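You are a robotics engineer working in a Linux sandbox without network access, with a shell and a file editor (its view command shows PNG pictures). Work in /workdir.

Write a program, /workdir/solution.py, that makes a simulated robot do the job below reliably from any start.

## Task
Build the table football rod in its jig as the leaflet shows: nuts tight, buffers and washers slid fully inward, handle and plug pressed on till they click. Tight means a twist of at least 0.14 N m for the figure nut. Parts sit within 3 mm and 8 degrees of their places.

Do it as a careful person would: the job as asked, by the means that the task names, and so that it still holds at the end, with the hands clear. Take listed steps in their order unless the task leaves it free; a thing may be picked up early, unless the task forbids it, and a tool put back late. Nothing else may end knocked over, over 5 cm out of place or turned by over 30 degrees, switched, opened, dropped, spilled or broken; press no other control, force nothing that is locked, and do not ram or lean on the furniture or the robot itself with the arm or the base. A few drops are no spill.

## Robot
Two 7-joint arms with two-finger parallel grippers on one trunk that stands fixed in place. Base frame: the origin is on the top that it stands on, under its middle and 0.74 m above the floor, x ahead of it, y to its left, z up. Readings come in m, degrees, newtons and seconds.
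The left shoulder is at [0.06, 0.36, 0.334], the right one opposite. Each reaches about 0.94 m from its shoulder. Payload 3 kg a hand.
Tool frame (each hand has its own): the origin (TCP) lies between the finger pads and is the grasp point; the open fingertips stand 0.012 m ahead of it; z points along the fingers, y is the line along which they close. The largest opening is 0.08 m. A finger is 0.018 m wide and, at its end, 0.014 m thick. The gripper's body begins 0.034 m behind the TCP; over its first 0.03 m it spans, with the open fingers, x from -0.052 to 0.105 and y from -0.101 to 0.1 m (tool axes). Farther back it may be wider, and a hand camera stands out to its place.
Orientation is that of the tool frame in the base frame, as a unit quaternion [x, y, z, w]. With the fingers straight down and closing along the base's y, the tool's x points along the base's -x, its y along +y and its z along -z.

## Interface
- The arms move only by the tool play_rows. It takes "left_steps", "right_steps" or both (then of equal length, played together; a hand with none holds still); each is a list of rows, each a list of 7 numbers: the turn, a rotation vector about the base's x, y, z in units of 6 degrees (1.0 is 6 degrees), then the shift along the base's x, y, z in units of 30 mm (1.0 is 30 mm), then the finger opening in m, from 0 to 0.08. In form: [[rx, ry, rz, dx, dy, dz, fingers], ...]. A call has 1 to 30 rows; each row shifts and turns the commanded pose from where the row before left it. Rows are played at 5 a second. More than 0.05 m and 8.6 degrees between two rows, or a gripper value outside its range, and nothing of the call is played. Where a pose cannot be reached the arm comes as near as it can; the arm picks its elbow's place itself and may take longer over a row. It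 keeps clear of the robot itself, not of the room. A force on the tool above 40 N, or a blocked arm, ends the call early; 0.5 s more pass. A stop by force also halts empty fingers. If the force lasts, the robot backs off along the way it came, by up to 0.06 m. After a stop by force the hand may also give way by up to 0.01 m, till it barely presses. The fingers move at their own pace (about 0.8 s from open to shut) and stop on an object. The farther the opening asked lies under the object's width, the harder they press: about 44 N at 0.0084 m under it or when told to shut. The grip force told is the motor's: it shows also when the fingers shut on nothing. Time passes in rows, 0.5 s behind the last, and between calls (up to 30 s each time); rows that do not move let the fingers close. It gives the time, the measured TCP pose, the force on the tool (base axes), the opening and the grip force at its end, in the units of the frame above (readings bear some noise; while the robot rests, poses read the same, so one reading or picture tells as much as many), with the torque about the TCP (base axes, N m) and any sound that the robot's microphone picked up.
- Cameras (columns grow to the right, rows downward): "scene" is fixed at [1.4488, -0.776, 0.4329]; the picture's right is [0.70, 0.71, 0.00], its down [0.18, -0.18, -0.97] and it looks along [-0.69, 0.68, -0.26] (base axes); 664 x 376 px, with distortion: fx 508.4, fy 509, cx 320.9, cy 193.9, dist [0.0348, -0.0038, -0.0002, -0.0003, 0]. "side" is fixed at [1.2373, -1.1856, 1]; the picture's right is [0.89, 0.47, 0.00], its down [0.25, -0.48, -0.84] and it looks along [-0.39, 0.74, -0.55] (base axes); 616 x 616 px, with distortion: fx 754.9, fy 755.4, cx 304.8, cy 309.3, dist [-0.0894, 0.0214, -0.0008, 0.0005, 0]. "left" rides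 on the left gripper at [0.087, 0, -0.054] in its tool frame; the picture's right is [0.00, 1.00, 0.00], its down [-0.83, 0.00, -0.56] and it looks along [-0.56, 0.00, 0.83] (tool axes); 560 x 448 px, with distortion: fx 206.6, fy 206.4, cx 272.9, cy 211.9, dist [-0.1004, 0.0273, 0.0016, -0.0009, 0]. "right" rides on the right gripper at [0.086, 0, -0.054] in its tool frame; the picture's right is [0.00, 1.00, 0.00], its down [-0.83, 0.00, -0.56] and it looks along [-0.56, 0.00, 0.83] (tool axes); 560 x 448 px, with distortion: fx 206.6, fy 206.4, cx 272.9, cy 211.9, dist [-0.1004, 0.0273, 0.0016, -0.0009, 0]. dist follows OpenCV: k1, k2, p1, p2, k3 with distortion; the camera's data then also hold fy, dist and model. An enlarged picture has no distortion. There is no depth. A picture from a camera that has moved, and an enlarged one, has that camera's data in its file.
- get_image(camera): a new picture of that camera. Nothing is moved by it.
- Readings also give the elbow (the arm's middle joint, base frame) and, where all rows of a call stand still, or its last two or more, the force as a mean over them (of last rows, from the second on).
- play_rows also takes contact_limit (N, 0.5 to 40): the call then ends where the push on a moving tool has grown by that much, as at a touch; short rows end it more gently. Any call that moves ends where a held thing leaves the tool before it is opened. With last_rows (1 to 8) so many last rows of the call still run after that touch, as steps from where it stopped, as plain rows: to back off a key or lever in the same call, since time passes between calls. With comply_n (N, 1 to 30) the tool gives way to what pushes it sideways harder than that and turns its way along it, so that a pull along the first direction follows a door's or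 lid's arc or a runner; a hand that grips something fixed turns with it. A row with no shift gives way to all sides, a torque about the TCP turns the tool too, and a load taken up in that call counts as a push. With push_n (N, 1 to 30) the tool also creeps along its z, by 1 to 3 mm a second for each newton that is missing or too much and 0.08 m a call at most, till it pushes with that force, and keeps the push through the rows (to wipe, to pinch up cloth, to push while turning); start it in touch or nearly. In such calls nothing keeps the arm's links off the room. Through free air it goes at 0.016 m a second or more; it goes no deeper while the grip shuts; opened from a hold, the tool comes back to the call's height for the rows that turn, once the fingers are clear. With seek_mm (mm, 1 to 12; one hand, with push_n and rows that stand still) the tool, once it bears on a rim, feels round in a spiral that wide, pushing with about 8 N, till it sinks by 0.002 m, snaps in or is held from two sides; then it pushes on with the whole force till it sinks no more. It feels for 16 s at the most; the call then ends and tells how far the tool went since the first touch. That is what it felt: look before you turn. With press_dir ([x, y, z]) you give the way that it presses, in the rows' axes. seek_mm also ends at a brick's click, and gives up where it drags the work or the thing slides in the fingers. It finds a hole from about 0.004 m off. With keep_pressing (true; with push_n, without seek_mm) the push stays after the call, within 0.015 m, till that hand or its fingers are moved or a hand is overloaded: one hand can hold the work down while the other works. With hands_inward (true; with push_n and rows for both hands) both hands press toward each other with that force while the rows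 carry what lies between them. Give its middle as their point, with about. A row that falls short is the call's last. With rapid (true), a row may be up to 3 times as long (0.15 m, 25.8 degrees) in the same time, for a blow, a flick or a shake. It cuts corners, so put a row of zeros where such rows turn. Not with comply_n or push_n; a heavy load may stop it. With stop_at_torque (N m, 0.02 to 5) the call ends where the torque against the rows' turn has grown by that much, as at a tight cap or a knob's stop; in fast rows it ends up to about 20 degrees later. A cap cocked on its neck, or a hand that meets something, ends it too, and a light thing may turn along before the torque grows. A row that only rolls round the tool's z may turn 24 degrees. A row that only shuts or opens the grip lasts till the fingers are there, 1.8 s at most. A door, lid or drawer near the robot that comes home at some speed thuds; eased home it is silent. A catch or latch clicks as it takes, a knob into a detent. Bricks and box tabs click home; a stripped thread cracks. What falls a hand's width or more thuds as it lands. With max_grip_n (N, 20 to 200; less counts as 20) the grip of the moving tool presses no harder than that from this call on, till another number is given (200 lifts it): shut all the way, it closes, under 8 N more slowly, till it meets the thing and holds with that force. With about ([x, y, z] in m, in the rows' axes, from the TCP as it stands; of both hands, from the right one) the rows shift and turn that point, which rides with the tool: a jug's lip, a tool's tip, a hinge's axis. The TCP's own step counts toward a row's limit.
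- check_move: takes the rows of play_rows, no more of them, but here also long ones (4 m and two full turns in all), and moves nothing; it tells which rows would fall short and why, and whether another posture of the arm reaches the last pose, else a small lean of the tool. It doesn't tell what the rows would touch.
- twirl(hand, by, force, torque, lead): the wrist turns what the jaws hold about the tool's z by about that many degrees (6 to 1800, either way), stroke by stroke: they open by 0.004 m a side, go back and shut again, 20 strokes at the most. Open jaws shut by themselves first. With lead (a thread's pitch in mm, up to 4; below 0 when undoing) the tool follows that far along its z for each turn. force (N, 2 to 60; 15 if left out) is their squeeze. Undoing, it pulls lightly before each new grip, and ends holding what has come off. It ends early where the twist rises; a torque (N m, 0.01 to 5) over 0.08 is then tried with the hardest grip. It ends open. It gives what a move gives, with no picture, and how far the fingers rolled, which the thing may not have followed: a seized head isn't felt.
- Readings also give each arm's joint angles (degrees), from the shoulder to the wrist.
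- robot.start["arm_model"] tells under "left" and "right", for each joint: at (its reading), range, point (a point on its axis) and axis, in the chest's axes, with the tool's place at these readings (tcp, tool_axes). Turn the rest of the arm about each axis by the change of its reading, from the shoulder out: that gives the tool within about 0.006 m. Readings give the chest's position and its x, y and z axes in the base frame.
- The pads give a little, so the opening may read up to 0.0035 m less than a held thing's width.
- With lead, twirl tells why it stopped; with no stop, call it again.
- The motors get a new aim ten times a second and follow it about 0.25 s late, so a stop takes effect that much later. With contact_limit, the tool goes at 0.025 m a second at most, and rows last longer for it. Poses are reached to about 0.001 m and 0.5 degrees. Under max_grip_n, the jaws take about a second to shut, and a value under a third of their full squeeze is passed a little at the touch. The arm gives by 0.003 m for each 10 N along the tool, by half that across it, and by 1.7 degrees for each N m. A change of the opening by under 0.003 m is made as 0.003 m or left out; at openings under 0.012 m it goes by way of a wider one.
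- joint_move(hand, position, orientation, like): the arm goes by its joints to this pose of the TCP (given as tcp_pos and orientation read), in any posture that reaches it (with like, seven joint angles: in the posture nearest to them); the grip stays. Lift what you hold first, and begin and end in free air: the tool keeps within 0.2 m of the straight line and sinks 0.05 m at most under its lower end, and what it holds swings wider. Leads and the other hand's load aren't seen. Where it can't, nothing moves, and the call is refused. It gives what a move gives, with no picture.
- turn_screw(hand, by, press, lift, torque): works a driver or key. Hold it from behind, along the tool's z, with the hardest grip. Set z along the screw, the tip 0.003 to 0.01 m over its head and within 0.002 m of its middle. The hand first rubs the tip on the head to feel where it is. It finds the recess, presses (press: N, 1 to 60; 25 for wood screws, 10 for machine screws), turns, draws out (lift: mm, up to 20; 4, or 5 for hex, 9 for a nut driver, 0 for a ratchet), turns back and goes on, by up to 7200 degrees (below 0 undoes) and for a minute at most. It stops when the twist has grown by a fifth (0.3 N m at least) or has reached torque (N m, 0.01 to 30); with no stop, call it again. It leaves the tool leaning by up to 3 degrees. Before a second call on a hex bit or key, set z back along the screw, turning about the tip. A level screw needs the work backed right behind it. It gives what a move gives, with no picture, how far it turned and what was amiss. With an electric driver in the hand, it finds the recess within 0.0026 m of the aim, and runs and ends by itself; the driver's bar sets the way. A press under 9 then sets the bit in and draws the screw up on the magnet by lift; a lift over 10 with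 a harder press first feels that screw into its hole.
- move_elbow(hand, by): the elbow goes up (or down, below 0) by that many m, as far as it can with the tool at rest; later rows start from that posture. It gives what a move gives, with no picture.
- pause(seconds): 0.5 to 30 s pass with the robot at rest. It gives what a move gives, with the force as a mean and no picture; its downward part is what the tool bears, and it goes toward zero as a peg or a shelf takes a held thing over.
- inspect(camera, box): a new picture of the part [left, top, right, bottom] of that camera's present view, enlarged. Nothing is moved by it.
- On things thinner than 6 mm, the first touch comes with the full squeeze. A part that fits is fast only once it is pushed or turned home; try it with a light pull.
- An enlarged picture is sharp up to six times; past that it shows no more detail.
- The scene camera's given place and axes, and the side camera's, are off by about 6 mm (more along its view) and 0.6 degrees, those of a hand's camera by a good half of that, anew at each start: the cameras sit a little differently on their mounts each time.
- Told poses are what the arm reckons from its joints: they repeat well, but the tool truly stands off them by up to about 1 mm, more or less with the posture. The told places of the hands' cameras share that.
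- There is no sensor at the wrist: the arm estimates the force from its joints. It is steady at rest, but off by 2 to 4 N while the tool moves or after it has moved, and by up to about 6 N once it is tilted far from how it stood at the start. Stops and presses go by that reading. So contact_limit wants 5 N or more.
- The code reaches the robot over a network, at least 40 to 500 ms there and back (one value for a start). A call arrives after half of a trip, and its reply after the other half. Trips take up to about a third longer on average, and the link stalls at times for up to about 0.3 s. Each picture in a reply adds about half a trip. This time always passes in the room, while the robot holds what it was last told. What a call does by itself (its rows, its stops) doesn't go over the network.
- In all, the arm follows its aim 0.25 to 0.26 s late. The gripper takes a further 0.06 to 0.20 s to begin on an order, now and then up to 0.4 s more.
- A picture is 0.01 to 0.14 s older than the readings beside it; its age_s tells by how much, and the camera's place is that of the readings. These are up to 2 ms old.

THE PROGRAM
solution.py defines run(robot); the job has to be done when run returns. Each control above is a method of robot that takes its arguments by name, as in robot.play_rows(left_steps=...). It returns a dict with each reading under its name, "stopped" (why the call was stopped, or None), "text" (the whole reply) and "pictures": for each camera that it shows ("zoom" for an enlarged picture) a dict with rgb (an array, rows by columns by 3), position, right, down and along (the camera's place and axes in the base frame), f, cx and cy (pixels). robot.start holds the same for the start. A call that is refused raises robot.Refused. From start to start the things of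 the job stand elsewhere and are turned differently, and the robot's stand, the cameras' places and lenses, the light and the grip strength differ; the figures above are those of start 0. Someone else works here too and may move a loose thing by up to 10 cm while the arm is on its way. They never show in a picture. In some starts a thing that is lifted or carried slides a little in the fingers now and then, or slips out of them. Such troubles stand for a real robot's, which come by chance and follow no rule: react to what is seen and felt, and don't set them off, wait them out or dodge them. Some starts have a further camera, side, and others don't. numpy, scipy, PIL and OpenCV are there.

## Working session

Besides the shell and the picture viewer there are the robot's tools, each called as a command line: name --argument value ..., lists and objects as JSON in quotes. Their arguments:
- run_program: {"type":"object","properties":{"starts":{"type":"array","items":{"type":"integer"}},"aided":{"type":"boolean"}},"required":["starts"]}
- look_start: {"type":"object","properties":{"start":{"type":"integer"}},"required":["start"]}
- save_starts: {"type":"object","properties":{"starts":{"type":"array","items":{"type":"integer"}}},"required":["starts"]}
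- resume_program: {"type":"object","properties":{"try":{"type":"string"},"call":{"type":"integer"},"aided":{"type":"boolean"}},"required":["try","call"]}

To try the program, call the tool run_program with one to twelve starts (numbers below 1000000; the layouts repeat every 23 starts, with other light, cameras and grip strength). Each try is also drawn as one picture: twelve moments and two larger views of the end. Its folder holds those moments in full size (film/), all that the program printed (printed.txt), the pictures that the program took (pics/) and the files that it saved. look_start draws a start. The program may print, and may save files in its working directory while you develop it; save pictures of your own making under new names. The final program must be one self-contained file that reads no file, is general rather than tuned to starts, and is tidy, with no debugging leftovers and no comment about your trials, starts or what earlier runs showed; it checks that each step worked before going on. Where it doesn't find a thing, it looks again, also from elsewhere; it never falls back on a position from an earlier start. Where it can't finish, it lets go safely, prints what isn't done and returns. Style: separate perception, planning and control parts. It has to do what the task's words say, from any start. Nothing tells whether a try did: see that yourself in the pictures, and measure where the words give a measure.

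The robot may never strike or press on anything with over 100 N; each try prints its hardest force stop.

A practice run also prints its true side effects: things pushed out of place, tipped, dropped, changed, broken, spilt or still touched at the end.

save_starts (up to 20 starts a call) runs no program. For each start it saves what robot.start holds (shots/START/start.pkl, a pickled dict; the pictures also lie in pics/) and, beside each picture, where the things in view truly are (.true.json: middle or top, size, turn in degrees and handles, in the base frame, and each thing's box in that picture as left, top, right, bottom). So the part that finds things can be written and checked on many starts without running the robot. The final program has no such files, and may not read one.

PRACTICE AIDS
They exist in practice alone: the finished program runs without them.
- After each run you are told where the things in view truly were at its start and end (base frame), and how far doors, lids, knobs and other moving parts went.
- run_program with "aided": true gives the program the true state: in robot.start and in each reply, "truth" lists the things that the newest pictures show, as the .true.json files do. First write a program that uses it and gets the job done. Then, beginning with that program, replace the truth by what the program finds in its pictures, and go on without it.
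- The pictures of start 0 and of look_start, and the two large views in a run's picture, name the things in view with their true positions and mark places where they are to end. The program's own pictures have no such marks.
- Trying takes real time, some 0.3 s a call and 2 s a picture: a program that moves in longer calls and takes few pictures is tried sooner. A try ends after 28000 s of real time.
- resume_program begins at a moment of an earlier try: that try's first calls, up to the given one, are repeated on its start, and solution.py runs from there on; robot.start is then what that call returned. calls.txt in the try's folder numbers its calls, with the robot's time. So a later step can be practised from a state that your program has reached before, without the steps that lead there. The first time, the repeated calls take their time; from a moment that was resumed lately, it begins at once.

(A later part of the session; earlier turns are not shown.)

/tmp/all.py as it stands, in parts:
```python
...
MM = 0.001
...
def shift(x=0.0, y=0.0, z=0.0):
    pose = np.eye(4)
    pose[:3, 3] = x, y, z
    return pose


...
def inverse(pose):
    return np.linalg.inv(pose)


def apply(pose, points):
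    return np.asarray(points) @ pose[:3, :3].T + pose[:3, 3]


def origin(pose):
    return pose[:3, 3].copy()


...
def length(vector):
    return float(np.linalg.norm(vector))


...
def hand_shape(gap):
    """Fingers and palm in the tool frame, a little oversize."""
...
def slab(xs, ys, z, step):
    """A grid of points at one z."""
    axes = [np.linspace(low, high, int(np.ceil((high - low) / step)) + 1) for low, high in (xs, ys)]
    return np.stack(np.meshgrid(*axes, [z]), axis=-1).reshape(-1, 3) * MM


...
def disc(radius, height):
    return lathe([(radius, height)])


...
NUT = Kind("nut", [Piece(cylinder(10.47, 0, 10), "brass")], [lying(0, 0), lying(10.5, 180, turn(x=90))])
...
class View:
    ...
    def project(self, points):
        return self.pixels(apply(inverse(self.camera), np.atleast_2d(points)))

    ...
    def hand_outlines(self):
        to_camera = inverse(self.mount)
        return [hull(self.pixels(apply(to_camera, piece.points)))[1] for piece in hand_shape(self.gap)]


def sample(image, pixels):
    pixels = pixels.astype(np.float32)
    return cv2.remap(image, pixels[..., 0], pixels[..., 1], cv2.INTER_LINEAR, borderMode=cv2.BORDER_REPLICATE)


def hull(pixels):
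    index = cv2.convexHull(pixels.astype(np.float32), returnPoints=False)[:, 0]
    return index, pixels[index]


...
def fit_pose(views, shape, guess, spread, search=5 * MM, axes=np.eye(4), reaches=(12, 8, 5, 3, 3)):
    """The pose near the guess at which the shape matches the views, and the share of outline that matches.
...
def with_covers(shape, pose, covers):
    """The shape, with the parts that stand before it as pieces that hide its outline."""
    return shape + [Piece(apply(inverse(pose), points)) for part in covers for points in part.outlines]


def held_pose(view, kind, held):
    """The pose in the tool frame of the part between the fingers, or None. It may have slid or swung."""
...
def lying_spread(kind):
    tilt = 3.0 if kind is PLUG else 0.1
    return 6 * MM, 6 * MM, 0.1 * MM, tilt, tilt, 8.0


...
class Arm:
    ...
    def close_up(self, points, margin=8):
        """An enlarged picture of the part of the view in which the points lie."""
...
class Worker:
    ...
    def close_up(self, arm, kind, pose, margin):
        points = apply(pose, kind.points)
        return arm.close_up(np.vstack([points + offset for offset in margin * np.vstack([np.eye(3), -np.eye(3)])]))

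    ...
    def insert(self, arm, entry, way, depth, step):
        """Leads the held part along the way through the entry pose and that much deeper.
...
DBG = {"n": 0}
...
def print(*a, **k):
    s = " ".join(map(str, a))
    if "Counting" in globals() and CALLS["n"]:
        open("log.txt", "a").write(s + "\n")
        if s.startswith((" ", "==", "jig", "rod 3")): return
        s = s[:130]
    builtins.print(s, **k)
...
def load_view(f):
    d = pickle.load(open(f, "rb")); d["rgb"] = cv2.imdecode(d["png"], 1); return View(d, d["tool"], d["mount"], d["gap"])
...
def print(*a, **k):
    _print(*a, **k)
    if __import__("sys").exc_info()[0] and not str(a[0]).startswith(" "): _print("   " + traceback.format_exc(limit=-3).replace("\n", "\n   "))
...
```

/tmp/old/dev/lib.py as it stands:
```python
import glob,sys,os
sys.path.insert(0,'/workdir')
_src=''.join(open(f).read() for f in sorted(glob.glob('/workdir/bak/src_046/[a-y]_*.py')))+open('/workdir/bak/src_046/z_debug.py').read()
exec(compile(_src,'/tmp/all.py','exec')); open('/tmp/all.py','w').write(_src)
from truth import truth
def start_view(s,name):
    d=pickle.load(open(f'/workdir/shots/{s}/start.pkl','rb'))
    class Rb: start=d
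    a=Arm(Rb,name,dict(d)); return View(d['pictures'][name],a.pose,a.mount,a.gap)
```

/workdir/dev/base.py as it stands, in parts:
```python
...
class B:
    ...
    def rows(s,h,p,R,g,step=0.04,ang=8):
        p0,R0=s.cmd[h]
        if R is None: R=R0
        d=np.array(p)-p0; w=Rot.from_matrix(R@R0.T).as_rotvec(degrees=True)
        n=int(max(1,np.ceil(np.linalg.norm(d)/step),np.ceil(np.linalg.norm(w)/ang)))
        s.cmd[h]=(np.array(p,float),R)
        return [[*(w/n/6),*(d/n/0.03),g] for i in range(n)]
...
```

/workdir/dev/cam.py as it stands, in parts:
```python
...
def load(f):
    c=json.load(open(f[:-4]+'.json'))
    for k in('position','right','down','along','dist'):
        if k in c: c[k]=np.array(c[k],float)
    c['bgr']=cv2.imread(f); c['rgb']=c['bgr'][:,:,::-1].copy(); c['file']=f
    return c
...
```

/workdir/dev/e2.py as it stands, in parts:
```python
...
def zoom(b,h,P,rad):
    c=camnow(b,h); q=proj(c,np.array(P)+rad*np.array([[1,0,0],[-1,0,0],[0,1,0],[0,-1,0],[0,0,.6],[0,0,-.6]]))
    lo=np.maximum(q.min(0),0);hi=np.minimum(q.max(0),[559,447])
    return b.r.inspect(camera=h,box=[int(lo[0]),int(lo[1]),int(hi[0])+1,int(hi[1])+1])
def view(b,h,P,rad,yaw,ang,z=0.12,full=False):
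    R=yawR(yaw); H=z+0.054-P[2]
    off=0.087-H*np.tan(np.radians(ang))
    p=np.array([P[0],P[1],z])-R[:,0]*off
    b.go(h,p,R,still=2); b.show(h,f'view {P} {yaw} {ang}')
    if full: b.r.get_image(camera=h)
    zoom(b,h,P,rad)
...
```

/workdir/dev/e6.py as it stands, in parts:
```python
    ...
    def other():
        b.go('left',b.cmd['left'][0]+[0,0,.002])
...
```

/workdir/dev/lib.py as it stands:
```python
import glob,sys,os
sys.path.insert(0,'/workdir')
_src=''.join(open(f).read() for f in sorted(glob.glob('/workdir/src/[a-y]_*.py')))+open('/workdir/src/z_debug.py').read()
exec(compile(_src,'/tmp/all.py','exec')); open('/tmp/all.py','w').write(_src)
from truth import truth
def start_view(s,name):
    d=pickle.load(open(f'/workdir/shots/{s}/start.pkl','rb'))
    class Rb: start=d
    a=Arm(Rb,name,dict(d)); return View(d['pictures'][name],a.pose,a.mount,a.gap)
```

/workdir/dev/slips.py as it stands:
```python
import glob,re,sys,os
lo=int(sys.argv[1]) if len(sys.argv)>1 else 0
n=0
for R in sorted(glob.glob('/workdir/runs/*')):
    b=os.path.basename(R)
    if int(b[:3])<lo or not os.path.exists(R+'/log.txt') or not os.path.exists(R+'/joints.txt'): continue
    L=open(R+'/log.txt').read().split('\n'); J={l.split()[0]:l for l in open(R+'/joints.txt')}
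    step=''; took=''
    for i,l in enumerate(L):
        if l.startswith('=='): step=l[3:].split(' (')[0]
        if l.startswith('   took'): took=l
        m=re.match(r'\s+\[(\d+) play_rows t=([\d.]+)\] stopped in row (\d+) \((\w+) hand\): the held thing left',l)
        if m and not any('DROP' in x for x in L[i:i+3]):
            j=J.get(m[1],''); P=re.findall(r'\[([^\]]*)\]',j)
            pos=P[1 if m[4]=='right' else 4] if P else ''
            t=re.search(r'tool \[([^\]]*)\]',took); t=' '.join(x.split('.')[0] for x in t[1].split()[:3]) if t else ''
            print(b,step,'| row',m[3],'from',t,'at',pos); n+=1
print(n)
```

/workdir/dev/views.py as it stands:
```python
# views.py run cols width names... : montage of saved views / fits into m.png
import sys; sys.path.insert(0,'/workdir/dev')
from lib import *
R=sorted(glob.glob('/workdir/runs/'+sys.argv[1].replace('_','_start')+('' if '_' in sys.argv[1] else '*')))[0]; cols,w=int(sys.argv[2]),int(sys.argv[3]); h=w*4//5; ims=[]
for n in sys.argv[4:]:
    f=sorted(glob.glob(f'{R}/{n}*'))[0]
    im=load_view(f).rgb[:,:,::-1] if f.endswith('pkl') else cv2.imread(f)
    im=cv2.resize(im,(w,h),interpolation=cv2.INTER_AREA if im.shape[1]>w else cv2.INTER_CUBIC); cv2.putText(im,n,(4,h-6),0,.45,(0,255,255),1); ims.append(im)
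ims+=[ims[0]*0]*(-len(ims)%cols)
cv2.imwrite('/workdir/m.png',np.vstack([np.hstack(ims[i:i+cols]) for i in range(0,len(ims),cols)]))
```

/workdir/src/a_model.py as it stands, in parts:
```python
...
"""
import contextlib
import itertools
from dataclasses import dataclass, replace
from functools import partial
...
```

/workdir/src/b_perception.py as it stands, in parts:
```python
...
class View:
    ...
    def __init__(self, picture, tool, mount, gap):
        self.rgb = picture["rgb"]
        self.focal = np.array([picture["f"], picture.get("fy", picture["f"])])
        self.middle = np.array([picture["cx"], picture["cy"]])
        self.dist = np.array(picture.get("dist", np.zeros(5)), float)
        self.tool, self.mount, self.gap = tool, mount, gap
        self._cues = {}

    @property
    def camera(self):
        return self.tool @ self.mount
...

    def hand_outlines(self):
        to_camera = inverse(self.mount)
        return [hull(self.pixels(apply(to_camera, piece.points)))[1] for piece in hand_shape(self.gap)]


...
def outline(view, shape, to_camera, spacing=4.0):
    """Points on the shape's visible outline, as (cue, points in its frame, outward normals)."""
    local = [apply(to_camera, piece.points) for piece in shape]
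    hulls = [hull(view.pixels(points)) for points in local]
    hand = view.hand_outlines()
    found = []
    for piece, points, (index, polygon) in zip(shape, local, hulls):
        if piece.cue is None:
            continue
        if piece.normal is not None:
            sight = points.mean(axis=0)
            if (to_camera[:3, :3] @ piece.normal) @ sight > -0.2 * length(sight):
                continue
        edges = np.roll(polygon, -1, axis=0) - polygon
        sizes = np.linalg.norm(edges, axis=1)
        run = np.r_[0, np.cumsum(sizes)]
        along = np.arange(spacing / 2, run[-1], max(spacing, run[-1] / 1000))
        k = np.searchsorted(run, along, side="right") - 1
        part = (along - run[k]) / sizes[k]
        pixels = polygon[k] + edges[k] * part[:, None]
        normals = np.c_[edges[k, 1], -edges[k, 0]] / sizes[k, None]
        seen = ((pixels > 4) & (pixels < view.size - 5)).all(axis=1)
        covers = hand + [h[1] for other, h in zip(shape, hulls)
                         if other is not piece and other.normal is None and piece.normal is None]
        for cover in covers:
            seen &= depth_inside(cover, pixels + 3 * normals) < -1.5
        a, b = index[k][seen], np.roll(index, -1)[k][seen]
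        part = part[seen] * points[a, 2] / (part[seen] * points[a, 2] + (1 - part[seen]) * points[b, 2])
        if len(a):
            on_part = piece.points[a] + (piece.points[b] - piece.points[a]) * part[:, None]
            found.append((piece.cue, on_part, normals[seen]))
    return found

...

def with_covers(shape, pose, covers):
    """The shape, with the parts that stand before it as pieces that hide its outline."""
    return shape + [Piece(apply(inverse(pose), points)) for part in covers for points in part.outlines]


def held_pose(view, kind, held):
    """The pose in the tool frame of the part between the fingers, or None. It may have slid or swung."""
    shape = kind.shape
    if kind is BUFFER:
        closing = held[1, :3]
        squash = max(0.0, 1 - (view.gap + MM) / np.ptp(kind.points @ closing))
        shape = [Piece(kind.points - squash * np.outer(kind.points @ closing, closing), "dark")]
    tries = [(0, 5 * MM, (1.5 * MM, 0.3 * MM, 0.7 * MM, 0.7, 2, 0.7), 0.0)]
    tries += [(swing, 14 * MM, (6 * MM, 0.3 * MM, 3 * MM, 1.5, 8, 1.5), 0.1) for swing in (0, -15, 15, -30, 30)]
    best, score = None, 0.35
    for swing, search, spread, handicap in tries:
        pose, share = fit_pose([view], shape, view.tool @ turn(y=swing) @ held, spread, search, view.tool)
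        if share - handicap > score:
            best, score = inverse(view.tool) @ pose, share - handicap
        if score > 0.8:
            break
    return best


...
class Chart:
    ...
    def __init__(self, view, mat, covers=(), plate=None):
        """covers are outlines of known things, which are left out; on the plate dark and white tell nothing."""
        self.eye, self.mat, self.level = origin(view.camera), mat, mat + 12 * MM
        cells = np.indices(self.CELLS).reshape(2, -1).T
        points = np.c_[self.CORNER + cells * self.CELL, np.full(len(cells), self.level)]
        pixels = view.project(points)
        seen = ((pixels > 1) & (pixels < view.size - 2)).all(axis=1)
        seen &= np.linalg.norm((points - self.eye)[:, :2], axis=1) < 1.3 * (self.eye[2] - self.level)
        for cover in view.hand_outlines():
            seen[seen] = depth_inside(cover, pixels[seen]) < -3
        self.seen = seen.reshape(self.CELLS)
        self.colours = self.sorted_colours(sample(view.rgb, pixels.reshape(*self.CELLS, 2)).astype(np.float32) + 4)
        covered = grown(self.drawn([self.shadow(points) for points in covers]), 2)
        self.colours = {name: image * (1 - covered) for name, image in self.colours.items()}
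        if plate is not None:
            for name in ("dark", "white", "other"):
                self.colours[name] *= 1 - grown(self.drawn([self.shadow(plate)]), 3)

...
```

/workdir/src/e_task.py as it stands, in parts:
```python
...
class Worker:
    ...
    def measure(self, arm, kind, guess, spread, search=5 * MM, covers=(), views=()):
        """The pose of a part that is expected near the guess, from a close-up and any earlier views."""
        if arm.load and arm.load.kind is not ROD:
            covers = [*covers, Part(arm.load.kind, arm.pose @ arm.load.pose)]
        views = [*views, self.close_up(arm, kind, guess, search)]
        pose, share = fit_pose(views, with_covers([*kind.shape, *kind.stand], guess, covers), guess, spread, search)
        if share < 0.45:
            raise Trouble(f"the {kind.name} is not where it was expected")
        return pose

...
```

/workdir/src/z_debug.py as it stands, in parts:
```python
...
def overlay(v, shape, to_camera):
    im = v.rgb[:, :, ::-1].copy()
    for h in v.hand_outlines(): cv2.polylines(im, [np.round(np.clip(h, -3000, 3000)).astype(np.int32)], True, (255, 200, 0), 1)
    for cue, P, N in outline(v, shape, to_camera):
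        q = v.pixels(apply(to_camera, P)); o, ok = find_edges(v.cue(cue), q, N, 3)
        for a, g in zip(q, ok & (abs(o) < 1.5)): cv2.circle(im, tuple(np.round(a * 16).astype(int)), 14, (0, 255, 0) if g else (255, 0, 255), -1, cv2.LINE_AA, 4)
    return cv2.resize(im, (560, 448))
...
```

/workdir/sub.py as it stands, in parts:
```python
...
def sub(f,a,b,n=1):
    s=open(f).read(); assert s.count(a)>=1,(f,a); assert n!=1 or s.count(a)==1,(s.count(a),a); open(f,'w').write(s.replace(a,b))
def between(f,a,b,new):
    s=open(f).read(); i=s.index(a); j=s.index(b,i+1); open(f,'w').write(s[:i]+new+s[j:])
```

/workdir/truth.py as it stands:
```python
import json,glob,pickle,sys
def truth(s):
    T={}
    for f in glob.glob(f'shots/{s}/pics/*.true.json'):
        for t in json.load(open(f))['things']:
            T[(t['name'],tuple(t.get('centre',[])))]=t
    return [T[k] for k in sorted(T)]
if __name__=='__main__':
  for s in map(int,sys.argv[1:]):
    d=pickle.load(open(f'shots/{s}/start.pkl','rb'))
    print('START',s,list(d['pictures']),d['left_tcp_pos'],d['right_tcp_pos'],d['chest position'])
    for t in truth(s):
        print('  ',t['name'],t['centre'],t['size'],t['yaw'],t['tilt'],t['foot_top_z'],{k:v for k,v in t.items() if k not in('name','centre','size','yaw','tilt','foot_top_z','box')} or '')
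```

View /workdir/m.png

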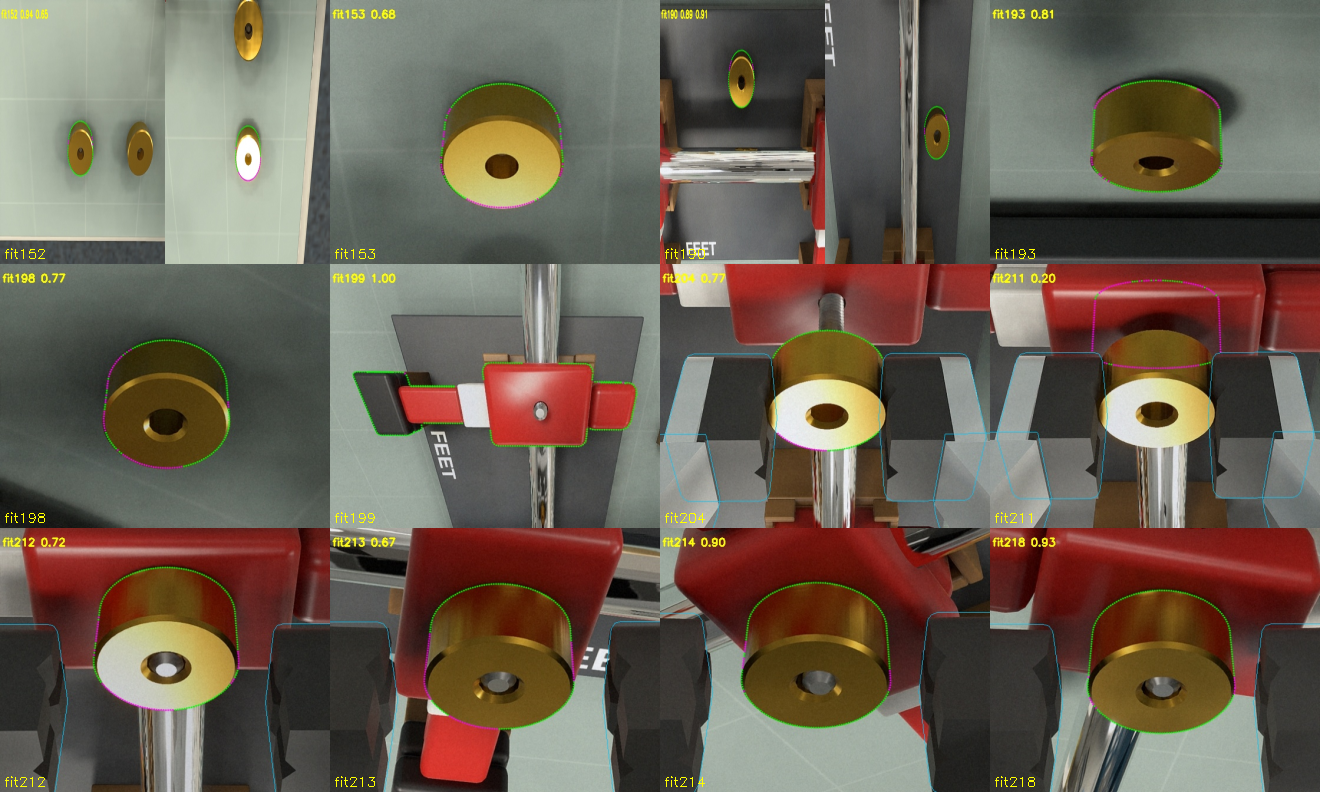

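```bash
cd /workdir && python3 dev/slips.py | cut -c1-220 | tail -50; for s in 148 155 156; do echo "--- $s"; grep -v "^ *File\|^   *[~^]\|Traceback\|^ *$\|^       \|run_path\|-> None" runs/047_start$s/log.txt | grep -B3 -A4 -m1 "no nut can" | cut -c1-200; done
```

```text
038_start10 right buffer | row 3 from  at  651 -316   28
038_start10 right buffer | row 7 from  at  577 -303  111
038_start12 figure back 3 | row 4 from  at 438 334 111
038_start7 figure back 1 | row 4 from  at  582 -155  111
038_start8 figure back 3 | row 10 from  at 472 233 110
041_start121 nut 1 | row 7 from 660 10 38 at 582 -24 111
044_start116 nut 1 | row 7 from 500 392 38 at 659  11  38
044_start123 figure back 1 | row 4 from 571 -155 41 at  563 -156  111
044_start129 figure front 2 | row 5 from 556 292 37 at 542 268 112
044_start129 left buffer | row 3 from 651 -315 42 at 581 445  28
044_start129 left buffer | row 9 from 580 445 42 at 464 387 111
045_start131 rod | row 19 from 602 -224 38 at  360 -216  114
045_start135 figure back 3 | row 17 from 447 309 36 at 508 356 111
045_start135 figure front 1 | row 15 from 619 164 37 at  547 -101  111
045_start136 rod | row 1 from 581 -112 38 at 399 231  54
046_start142 figure back 1 | row 4 from 602 -224 38 at  590 -212  111
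047_start152 nut 1 | row 11 from 367 -72 38 at 419 -76 110
17
--- 148
   closer nut [483.83 -63.28   9.43   0.     0.     0.  ] -> [483.79 -65.79  21.52   1.26  -0.58 -38.66] share 0.71 6.7s v230 fit182
jig [455.96  -4.77  41.43   0.     0.     0.05]
  handle 650.8,429.9,-0; plug 595.7,79.8,4; nut 660.1,110.0,0; buffer 581.3,444.9,-0; washer 578.8,374.9,-1; buffer 651.3,-313.8,0; nut 660.4,61.3,0; washer 578.8,-313.9,0; nut 483.8,-65.8,-39
nut 1: no nut can be gripped
jig [455.96  -4.77  41.43   0.     0.     0.05]
  handle 650.8,430.3,-0; plug 596.0,80.1,4; nut 660.4,110.3,0; buffer 581.1,445.3,-0; washer 578.5,375.3,-0; buffer 651.8,-314.1,0; nut 484.4,-66.0,-38; nut 660.3,61.1,-0; washer 579.2,-314.5,0
nut 1: no nut can be gripped
jig [455.96  -4.77  41.43   0.     0.     0.05]
--- 155
   closer nut [455.42 -83.82  34.01  -0.    -0.11 -44.84] -> [485.83 -54.58  25.37  32.55  -1.49 138.56] share 0.47 6.4s v331 fit251
jig [456.45  -4.94  41.01   0.     0.    -0.19]
  plug 596.3,79.5,-0 t4; handle 650.0,428.8,-2; buffer 581.7,444.2,-0; washer 579.1,374.5,-0; buffer 651.7,-315.2,0; washer 579.0,-315.3,1; nut 485.8,-54.6,139 t33
nut 2: no nut can be gripped
   closer nut [487.92 -70.91   9.01   0.     0.     0.  ] -> [487.51 -53.26  21.19  -0.1   -1.44  -5.87] share 0.87 6.4s v344 fit261
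  candidate washer [577.95 375.99] -> washer 0.57 fit 277
  candidate washer [ 577.94 -315.95] -> washer 0.67 fit 284
   closer nut [455.42 -83.82  34.01  -0.    -0.11 -44.84] -> [486.08 -54.51  25.11  33.02  -1.43 138.79] share 0.49 6.5s v399 fit298
--- 156
   closer nut [455.04 -81.8   33.97  -0.    -0.16   0.08] -> [483.37 -58.8   23.74  54.54  -4.06 -17.43] share 0.61 6.6s v276 fit213
jig [456.07  -5.2   40.97   0.     0.    -0.01]
  handle 650.7,429.7,-0; buffer 581.2,444.6,-0; washer 578.7,374.7,-0; plug 596.0,79.7,0; nut 660.4,109.7,-1; buffer 651.5,-315.6,-180; washer 578.7,-315.5,0; nut 483.4,-58.8,-15 t55
nut 2: no nut can be gripped
   closer nut [455.04 -81.8   33.97  -0.    -0.16   0.08] -> [484.58 -62.58  23.54 -36.87   0.74  95.09] share 0.66 6.9s v298 fit228
jig [456.07  -5.2   40.97   0.     0.    -0.01]
  handle 650.3,429.4,-0; buffer 580.9,444.5,-0; washer 578.4,374.7,-0; plug 595.4,79.7,0; nut 659.6,109.7,-1; buffer 652.0,-315.7,-180; washer 579.1,-315.8,-180; nut 484.6,-62.6,95 t37
   closer nut [484.58 -62.58  23.54 -36.87   0.74  95.09] -> [484.74 -62.54  23.54 -36.87   0.74  95.86] share 0.59 6.5s v301 fit230
```

```bash
cd /workdir && python3 dev/views.py 047_148 3 440 v229 v230 fit182 && cp m.png m1.png && python3 dev/views.py 047_155 3 440 v330 v331 fit251 && cp m.png m2.png && python3 dev/views.py 047_156 3 440 v275 v276 fit213 && python3 -c "
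import cv2,numpy as np
cv2.imwrite('m.png',np.vstack([cv2.imread(f) for f in ('m1.png','m2.png','m.png')]))"
```

```text
(no output)
```

View /workdir/m.png

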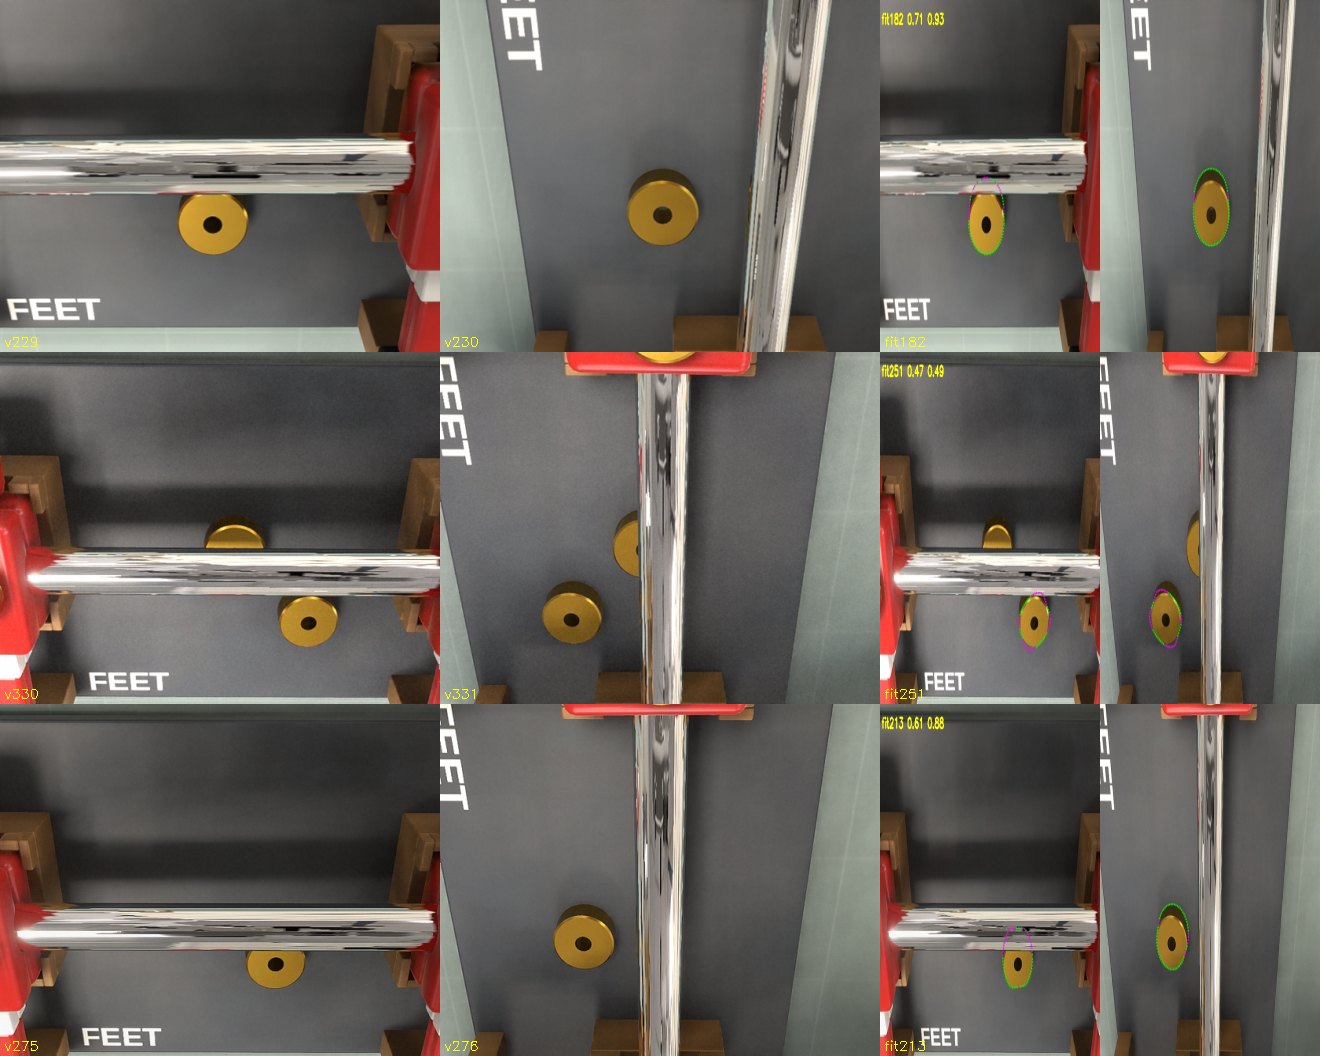

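```bash
cd /workdir && cat dev/lib.py && mkdir -p bak/src_047 && cp src/* bak/src_047/ && cat > dev/face_c.py <<'EOF'
# collect close-ups of nuts with fitted poses
import sys; sys.path.insert(0,'/workdir/dev')
from lib import *
import re, pickle
out=[]
for R in sorted(glob.glob('/workdir/runs/04[1-7]_start*'))+sorted(glob.glob('/workdir/runs/038_start*')):
    if not os.path.exists(R+'/log.txt'): continue
    P=[]
    for l in open(R+'/log.txt'):
        m=re.match(r'\s+(confirm|measure) nut \[([^\]]*)\]',l)
        if m:
            p=np.array(m.group(2).split(),float)
            if p[2]<40:
                T=shift(*p[:3]/1e3); T[:3,:3]=Rotation.from_euler('xyz',p[3:],degrees=True).as_matrix()
                if not any(length(origin(T)-origin(q))<.004 for q in P): P.append(T)
    n=0
    for f in sorted(glob.glob(R+'/v*zoom.pkl')):
        d=pickle.load(open(f,'rb')); cam=d['tool']@d['mount']
        for T in P:
            c=apply(inverse(cam),apply(T,(0,0,.005)))
            if c[2]<.02: continue
            u=c[:2]/c[2]*d['f']+(d['cx'],d['cy'])
            if abs(u[0]-280)<70 and abs(u[1]-224)<70 and d['f']*.021/c[2]>60:
                v=load_view(f); pose,sh=fit_pose([v],NUT.shape,T,lying_spread(NUT),.008)
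                if sh>.5: out.append((f,pose,sh)); n+=1
    print(R[-12:],n,end='; ',flush=True)
pickle.dump(out,open('/workdir/dev/faces.pkl','wb'))
EOF
time python3 dev/face_c.py
```

```text
import glob,sys,os
sys.path.insert(0,'/workdir')
_src=''.join(open(f).read() for f in sorted(glob.glob('/workdir/src/[a-y]_*.py')))+open('/workdir/src/z_debug.py').read()
exec(compile(_src,'/tmp/all.py','exec')); open('/tmp/all.py','w').write(_src)
from truth import truth
def start_view(s,name):
    d=pickle.load(open(f'/workdir/shots/{s}/start.pkl','rb'))
    class Rb: start=d
    a=Arm(Rb,name,dict(d)); return View(d['pictures'][name],a.pose,a.mount,a.gap)
041_start111 23; 041_start112 8; 041_start113 8; 041_start114 28; 041_start115 0; 041_start116 13; 041_start117 9; 041_start118 16; 041_start119 0; 041_start120 18; 041_start121 14; 041_start122 37; 042_start115 0; 043_start121 0; 044_start114 23; 044_start116 19; 044_start119 18; 044_start120 18; 044_start123 23; 044_start124 15; 044_start125 23; 044_start126 20; 044_start127 13; 044_start128 29; 044_start129 13; 044_start130 13; 045_start131 0; 045_start132 0; 045_start133 0; 045_start134 0; 045_start135 0; 045_start136 0; 046_start137 0; 046_start138 0; 046_start139 0; 046_start140 0; 046_start141 0; 046_start142 0; 046_start143 0; 046_start144 0; 047_start145 50; 047_start146 32; 047_start147 26; 047_start148 13; 047_start149 21; 047_start150 0; 047_start151 18; 047_start152 20; 047_start153 29; 047_start154 35; 047_start155 30; 047_start156 48; /038_start10 8; /038_start11 8; /038_start12 18; /038_start13 8; /038_start14 8; /038_start20 8; /038_start27 8; /038_start48 0; s/038_start6 13; s/038_start7 18; s/038_start8 13; s/038_start9 8; 
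real	1m0.686s
user	0m32.352s
sys	0m6.632s
```

```bash
cd /workdir && cat > dev/face_t.py <<'EOF'
import sys; sys.path.insert(0,'/workdir/dev')
from lib import *
DBG['draw']=False
def face_image(view, face, reach=7, step=.1):
    x,y=np.meshgrid(*[np.arange(-reach,reach+1e-6,step)]*2)
    P=apply(face,np.stack([x,y,0*x],-1)*MM)
    return sample(view.rgb,view.project(P.reshape(-1,3)).reshape(*x.shape,2))
def ring_score(im,r,step=.1,slide=1.5):
    g=cv2.GaussianBlur(np.log(im.astype(np.float32)[...,:2].mean(2)+20),(0,0),1.5)
    gy,gx=np.gradient(g,step)
    a=np.radians(np.arange(0,360,7.5)); c=(len(g)-1)/2
    s=np.arange(-slide,slide+1e-6,.15); cx,cy=[v.reshape(-1,1) for v in np.meshgrid(s,s)]
    px=np.stack([c+(cx+r*np.cos(a))/step,c+(cy+r*np.sin(a))/step],-1)
    rad=np.abs(sample(gx,px)*np.cos(a)+sample(gy,px)*np.sin(a))
    return np.percentile(rad,30,axis=1).max()
L=pickle.load(open('/workdir/dev/faces.pkl','rb')); rows=[]
for f,pose,sh in L:
    v=load_view(f); im=face_image(v,pose@shift(z=.01))
    d=length(origin(v.camera)-origin(pose))
    rows.append((f[14:-4],d,[ring_score(im,r) for r in (2.5,2.7,2.9,3.6,3.8,4.0,4.2)],im))
pickle.dump(rows,open('/tmp/rows.pkl','wb'))
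rows.sort(key=lambda r:-max(r[2][4:6]))
for r in rows[:40:2]+rows[40:100:6]: builtins.print(r[0],round(r[1],2),np.round(r[2],2))
ims=[cv2.resize(r[3][:,:,::-1],(84,84),interpolation=cv2.INTER_AREA) for r in rows[:80]+rows[80::len(rows[80:])//32][:32]]
cv2.imwrite('/workdir/m.png',np.vstack([np.hstack(ims[i:i+16]) for i in range(0,112,16)]))
EOF
python3 dev/face_t.py
```

```text
047_start146/v255_right_zoom 0.14 [0.27 0.62 1.28 0.54 0.59 0.13 0.04]
047_start146/v253_right_zoom 0.14 [0.18 0.53 1.33 0.49 0.54 0.14 0.04]
047_start152/v206_right_zoom 0.13 [0.43 2.12 2.23 0.49 0.46 0.07 0.02]
047_start146/v214_right_zoom 0.2 [0.7  1.68 2.1  0.51 0.43 0.06 0.03]
047_start146/v237_right_zoom 0.2 [0.76 1.7  1.94 0.42 0.39 0.04 0.03]
047_start152/v204_right_zoom 0.2 [0.61 1.72 2.19 0.35 0.34 0.04 0.02]
047_start146/v210_right_zoom 0.19 [0.89 1.69 1.77 0.31 0.31 0.04 0.03]
047_start152/v205_right_zoom 0.2 [0.36 0.92 1.02 0.31 0.29 0.08 0.03]
047_start146/v208_right_zoom 0.34 [0.35 0.82 0.85 0.27 0.28 0.08 0.04]
047_start152/v175_right_zoom 0.34 [0.26 0.86 0.83 0.29 0.27 0.1  0.02]
047_start146/v232_right_zoom 0.34 [0.31 0.88 0.86 0.26 0.24 0.08 0.04]
047_start146/v238_right_zoom 0.2 [0.48 0.75 1.21 0.24 0.23 0.08 0.04]
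047_start146/v252_right_zoom 0.2 [0.17 0.19 0.44 0.18 0.18 0.06 0.03]
038_start27/v094_left_zoom 0.14 [0.34 0.71 0.72 0.14 0.14 0.15 0.12]
047_start146/v247_right_zoom 0.13 [1.11 0.89 0.22 0.45 0.12 0.03 0.03]
044_start125/v165_left_zoom 0.14 [0.25 0.71 1.2  0.09 0.1  0.11 0.1 ]
044_start130/v119_left_zoom 0.14 [0.26 0.48 0.79 0.09 0.11 0.09 0.1 ]
038_start9/v100_left_zoom 0.14 [0.32 0.56 0.8  0.08 0.11 0.1  0.15]
038_start13/v094_left_zoom 0.14 [0.3  0.43 0.79 0.1  0.1  0.1  0.11]
044_start119/v137_left_zoom 0.14 [0.23 0.79 1.32 0.09 0.09 0.1  0.09]
047_start151/v156_left_zoom 0.14 [0.27 0.55 0.83 0.09 0.1  0.07 0.08]
038_start14/v107_left_zoom 0.14 [0.31 0.98 1.34 0.1  0.08 0.09 0.1 ]
038_start9/v109_left_zoom 0.14 [0.34 0.93 1.03 0.09 0.09 0.07 0.07]
041_start122/v238_left_zoom 0.14 [0.3  1.03 1.12 0.08 0.08 0.08 0.08]
038_start14/v098_left_zoom 0.14 [0.31 0.63 0.9  0.08 0.07 0.07 0.06]
044_start129/v108_left_zoom 0.14 [0.23 0.5  0.74 0.06 0.06 0.06 0.05]
044_start129/v034_right_zoom 0.42 [0.28 0.36 0.48 0.04 0.04 0.04 0.04]
047_start151/v145_right_zoom 0.45 [0.36 0.72 0.74 0.03 0.04 0.03 0.03]
044_start128/v162_right_zoom 0.42 [0.3  0.62 0.61 0.04 0.03 0.03 0.03]
047_start146/v128_right_zoom 0.42 [0.27 0.4  0.48 0.03 0.03 0.03 0.03]
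```

View /workdir/m.png

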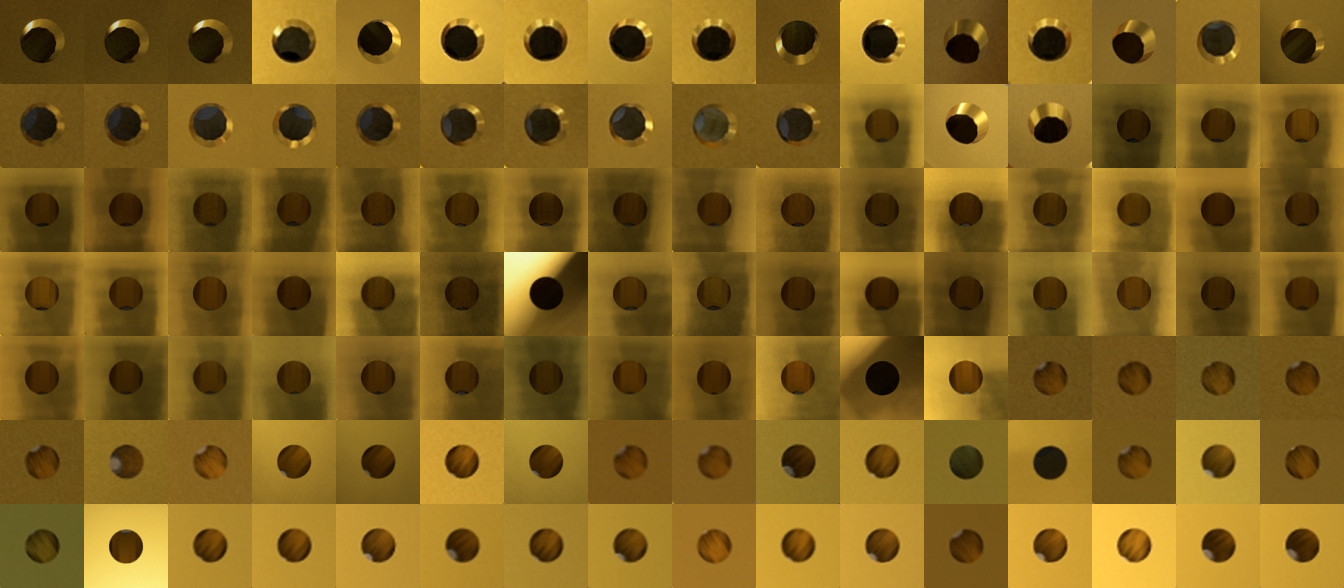

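```bash
cd /workdir && cat > dev/face_t2.py <<'EOF'
import sys; sys.path.insert(0,'/workdir/dev')
from lib import *
rows=pickle.load(open('/tmp/rows.pkl','rb')); L=pickle.load(open('/workdir/dev/faces.pkl','rb'))
lab=np.array([('146' in r[0][:13] or '152' in r[0][:13]) and l[1][0,3]<.5 and int(r[0].split('/v')[1][:3])>(200 if '146' in r[0][:13] else 150) for r,l in zip(rows,L)])
def score(im,k,r0,r1,w,half=52,blur=1.5):
    skin=cv2.GaussianBlur(np.log(im.astype(np.float32)+20),(0,0),blur)
    cuts=np.linalg.norm(np.gradient(skin,axis=(0,1)),axis=(0,3)); cuts/=cuts+k
    u,v=np.meshgrid(*[np.arange(-half,half+1)*.1]*2); radius=np.hypot(u,v)
    rim,beyond=(np.exp(-((radius-r)/w)**2) for r in (r0,r1))
    s=cv2.filter2D(cuts,-1,np.float32(rim/rim.sum()-beyond/beyond.sum()))
    return s[60:81,60:81].max()
def score2(im,k,r0,r1,w,half=52,blur=1.5):
    skin=cv2.GaussianBlur(np.log(im.astype(np.float32)+20),(0,0),blur)
    cuts=np.linalg.norm(np.gradient(skin,axis=(0,1)),axis=(0,3)); cuts/=cuts+k
    u,v=np.meshgrid(*[np.arange(-half,half+1)*.1]*2); radius=np.hypot(u,v)
    def S(a,b):
        rim,beyond=(np.exp(-((radius-r)/w)**2) for r in (a,b))
        return cv2.filter2D(cuts,-1,np.float32(rim/rim.sum()-beyond/beyond.sum()))[55:86,55:86].max()
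    return S(r0,r0+r1)-S(2.9,2.9+r1)
builtins.print(lab.sum())
for fn,args in [(score,(k,3.7,r1,.15)) for k in (.02,.04) for r1 in (4.4,4.7)]+[(score2,(k,3.7,r1,.15)) for k in (.02,.04,.08) for r1 in (.6,.8)]:
    s=np.array([fn(r[3],*args) for r in rows]); near=np.array([r[1]<.25 for r in rows])
    builtins.print(fn.__name__,args,'sunk',np.sort(s[lab])[:4],'plain',np.sort(s[~lab])[-4:],'near: ',np.sort(s[lab&near])[:2],np.sort(s[~lab&near])[-2:])
i=np.argsort(s); builtins.print([rows[j][0] for j in i if lab[j]][:4],[rows[j][0] for j in i if not lab[j]][-4:])
EOF
python3 dev/face_t2.py
```

```text
28
score (0.02, 3.7, 4.4, 0.15) sunk [0.33 0.34 0.34 0.36] plain [0.27 0.27 0.27 0.27] near:  [0.33 0.34] [0.25 0.27]
score (0.02, 3.7, 4.7, 0.15) sunk [0.35 0.36 0.38 0.38] plain [0.3 0.3 0.3 0.3] near:  [0.35 0.38] [0.28 0.3 ]
score (0.04, 3.7, 4.4, 0.15) sunk [0.36 0.37 0.37 0.37] plain [0.25 0.25 0.25 0.25] near:  [0.36 0.37] [0.24 0.25]
score (0.04, 3.7, 4.7, 0.15) sunk [0.37 0.39 0.39 0.39] plain [0.27 0.28 0.28 0.28] near:  [0.37 0.39] [0.27 0.28]
score2 (0.02, 3.7, 0.6, 0.15) sunk [0.09 0.09 0.09 0.1 ] plain [0.08 0.09 0.1  0.11] near:  [0.09 0.09] [0.1  0.11]
score2 (0.02, 3.7, 0.8, 0.15) sunk [0.03 0.06 0.06 0.06] plain [0.14 0.14 0.15 0.16] near:  [0.03 0.06] [0.15 0.16]
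score2 (0.04, 3.7, 0.6, 0.15) sunk [0.05 0.05 0.06 0.07] plain [0.1  0.13 0.13 0.13] near:  [0.05 0.05] [0.13 0.13]
score2 (0.04, 3.7, 0.8, 0.15) sunk [-0.02  0.02  0.02  0.03] plain [0.15 0.15 0.17 0.18] near:  [-0.02  0.02] [0.17 0.18]
score2 (0.08, 3.7, 0.6, 0.15) sunk [-0.02 -0.02 -0.01  0.01] plain [0.1  0.14 0.14 0.15] near:  [-0.02 -0.02] [0.14 0.15]
score2 (0.08, 3.7, 0.8, 0.15) sunk [-0.08 -0.04 -0.04 -0.04] plain [0.15 0.15 0.16 0.18] near:  [-0.08 -0.04] [0.16 0.18]
['047_start146/v242_right_zoom', '047_start146/v238_right_zoom', '047_start146/v254_right_zoom', '047_start152/v206_right_zoom'] ['047_start156/v300_right_zoom', '047_start156/v293_right_zoom', '047_start156/v267_right_zoom', '047_start156/v289_right_zoom']
```

```bash
cd /workdir && cat > dev/face_t3.py <<'EOF'
import sys; sys.path.insert(0,'/workdir/dev')
from lib import *
rows=pickle.load(open('/tmp/rows.pkl','rb')); L=pickle.load(open('/workdir/dev/faces.pkl','rb'))
lab=np.array([('146' in r[0][:13] or '152' in r[0][:13]) and l[1][0,3]<.5 and int(r[0].split('/v')[1][:3])>(200 if '146' in r[0][:13] else 150) for r,l in zip(rows,L)])
def rim_share(view, face, thr, rs, slide=1.0):
    middles = slab((-slide, slide), (-slide, slide), 0, 0.2)[:, None]
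    pixels = [view.project(apply(face, (middles + disc(r, 0)).reshape(-1, 3))).reshape(len(middles), -1, 2) for r in rs]
    rgb=cv2.GaussianBlur(view.rgb,(0,0),1.0)
    inner, outer, beyond = (np.log(sample(rgb, each) + 20.0) for each in pixels)
    return (np.abs(inner - outer) - np.abs(outer - beyond) > thr).any(axis=2).mean(axis=1).max()
V=[(load_view(f),p@shift(z=.01)) for f,p,sh in L]
for args in [(t,rs,sl) for t in (.06,.12) for rs in ((3.4,4.0,4.6),(3.5,4.1,4.7)) for sl in (.6,1.0)]:
    s=np.array([rim_share(v,p,*args) for v,p in V])
    builtins.print(args,'sunk',np.sort(s[lab])[:4],'plain',np.sort(s[~lab])[-4:])
EOF
python3 dev/face_t3.py
```

```text
(0.06, (3.4, 4.0, 4.6), 0.6) sunk [0.85 0.85 0.85 0.88] plain [0.58 0.62 0.65 0.69]
(0.06, (3.4, 4.0, 4.6), 1.0) sunk [0.85 0.85 0.85 0.88] plain [0.58 0.62 0.65 0.69]
(0.06, (3.5, 4.1, 4.7), 0.6) sunk [0.85 0.85 0.88 0.88] plain [0.5  0.5  0.52 0.52]
(0.06, (3.5, 4.1, 4.7), 1.0) sunk [0.85 0.85 0.88 0.88] plain [0.54 0.54 0.54 0.58]
(0.12, (3.4, 4.0, 4.6), 0.6) sunk [0.62 0.65 0.67 0.71] plain [0.38 0.4  0.4  0.4 ]
(0.12, (3.4, 4.0, 4.6), 1.0) sunk [0.62 0.65 0.67 0.71] plain [0.42 0.42 0.44 0.44]
(0.12, (3.5, 4.1, 4.7), 0.6) sunk [0.6  0.62 0.65 0.71] plain [0.33 0.33 0.35 0.35]
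(0.12, (3.5, 4.1, 4.7), 1.0) sunk [0.6  0.62 0.65 0.71] plain [0.4  0.4  0.4  0.44]
```

```bash
cd /workdir && cat > /tmp/e.py <<'EOF'
import sys; sys.path.insert(0,'/workdir')
from sub import *
# covers belong to the view
sub(B,'''        self._cues = {}

''','''        self._cues = {}
        self.covers = [self.silhouette(apply(tool, piece.points)) for piece in hand_shape(gap)]

''')
sub(B,'''    def hand_outlines(self):
        to_camera = inverse(self.mount)
        return [hull(self.pixels(apply(to_camera, piece.points)))[1] for piece in hand_shape(self.gap)]
''','''    def silhouette(self, points):
        return hull(self.project(points))[1]

    def behind(self, parts):
        """The same view, in which these parts are known to hide what lies behind them, as the hand does."""
        view = copy.copy(self)
        view.covers = self.covers + [self.silhouette(points) for part in parts for points in part.outlines]
        return view
''')
sub(A,'import contextlib\n','import contextlib\nimport copy\n')
sub(B,'''    hand = view.hand_outlines()
''','')
sub(B,'''        covers = hand + [h[1] for other, h in zip(shape, hulls)
                         if other is not piece and other.normal is None and piece.normal is None]
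''','''        covers = view.covers + [h[1] for other, h in zip(shape, hulls)
                                if other is not piece and other.normal is None and piece.normal is None]
''')
between(B,'def with_covers(','def held_pose(','')
sub(B,'for cover in view.hand_outlines():','for cover in view.covers:')
sub(Z,'v.hand_outlines()','v.covers')
sub(T,'''        views = [*views, self.close_up(arm, kind, guess, search)]
        pose, share = fit_pose(views, with_covers([*kind.shape, *kind.stand], guess, covers), guess, spread, search)
''','''        views = [*views, self.close_up(arm, kind, guess, search).behind(covers)]
        pose, share = fit_pose(views, [*kind.shape, *kind.stand], guess, spread, search)
''')
EOF
cat sub.py; python3 /tmp/e.py; grep -n "with_covers\|hand_outlines" src/*.py dev/*.py | cut -c1-150
```

```text
A,B,C,D,T,Z=['/workdir/src/'+n for n in('a_model.py','b_perception.py','c_planning.py','d_control.py','e_task.py','z_debug.py')]
def sub(f,a,b,n=1):
    s=open(f).read(); assert s.count(a)>=1,(f,a); assert n!=1 or s.count(a)==1,(s.count(a),a); open(f,'w').write(s.replace(a,b))
def between(f,a,b,new):
    s=open(f).read(); i=s.index(a); j=s.index(b,i+1); open(f,'w').write(s[:i]+new+s[j:])
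src/e_task.py:62:        shape = with_covers([*kind.shape, *kind.stand], expected, bench.neighbours(part) + bench.rods)
```

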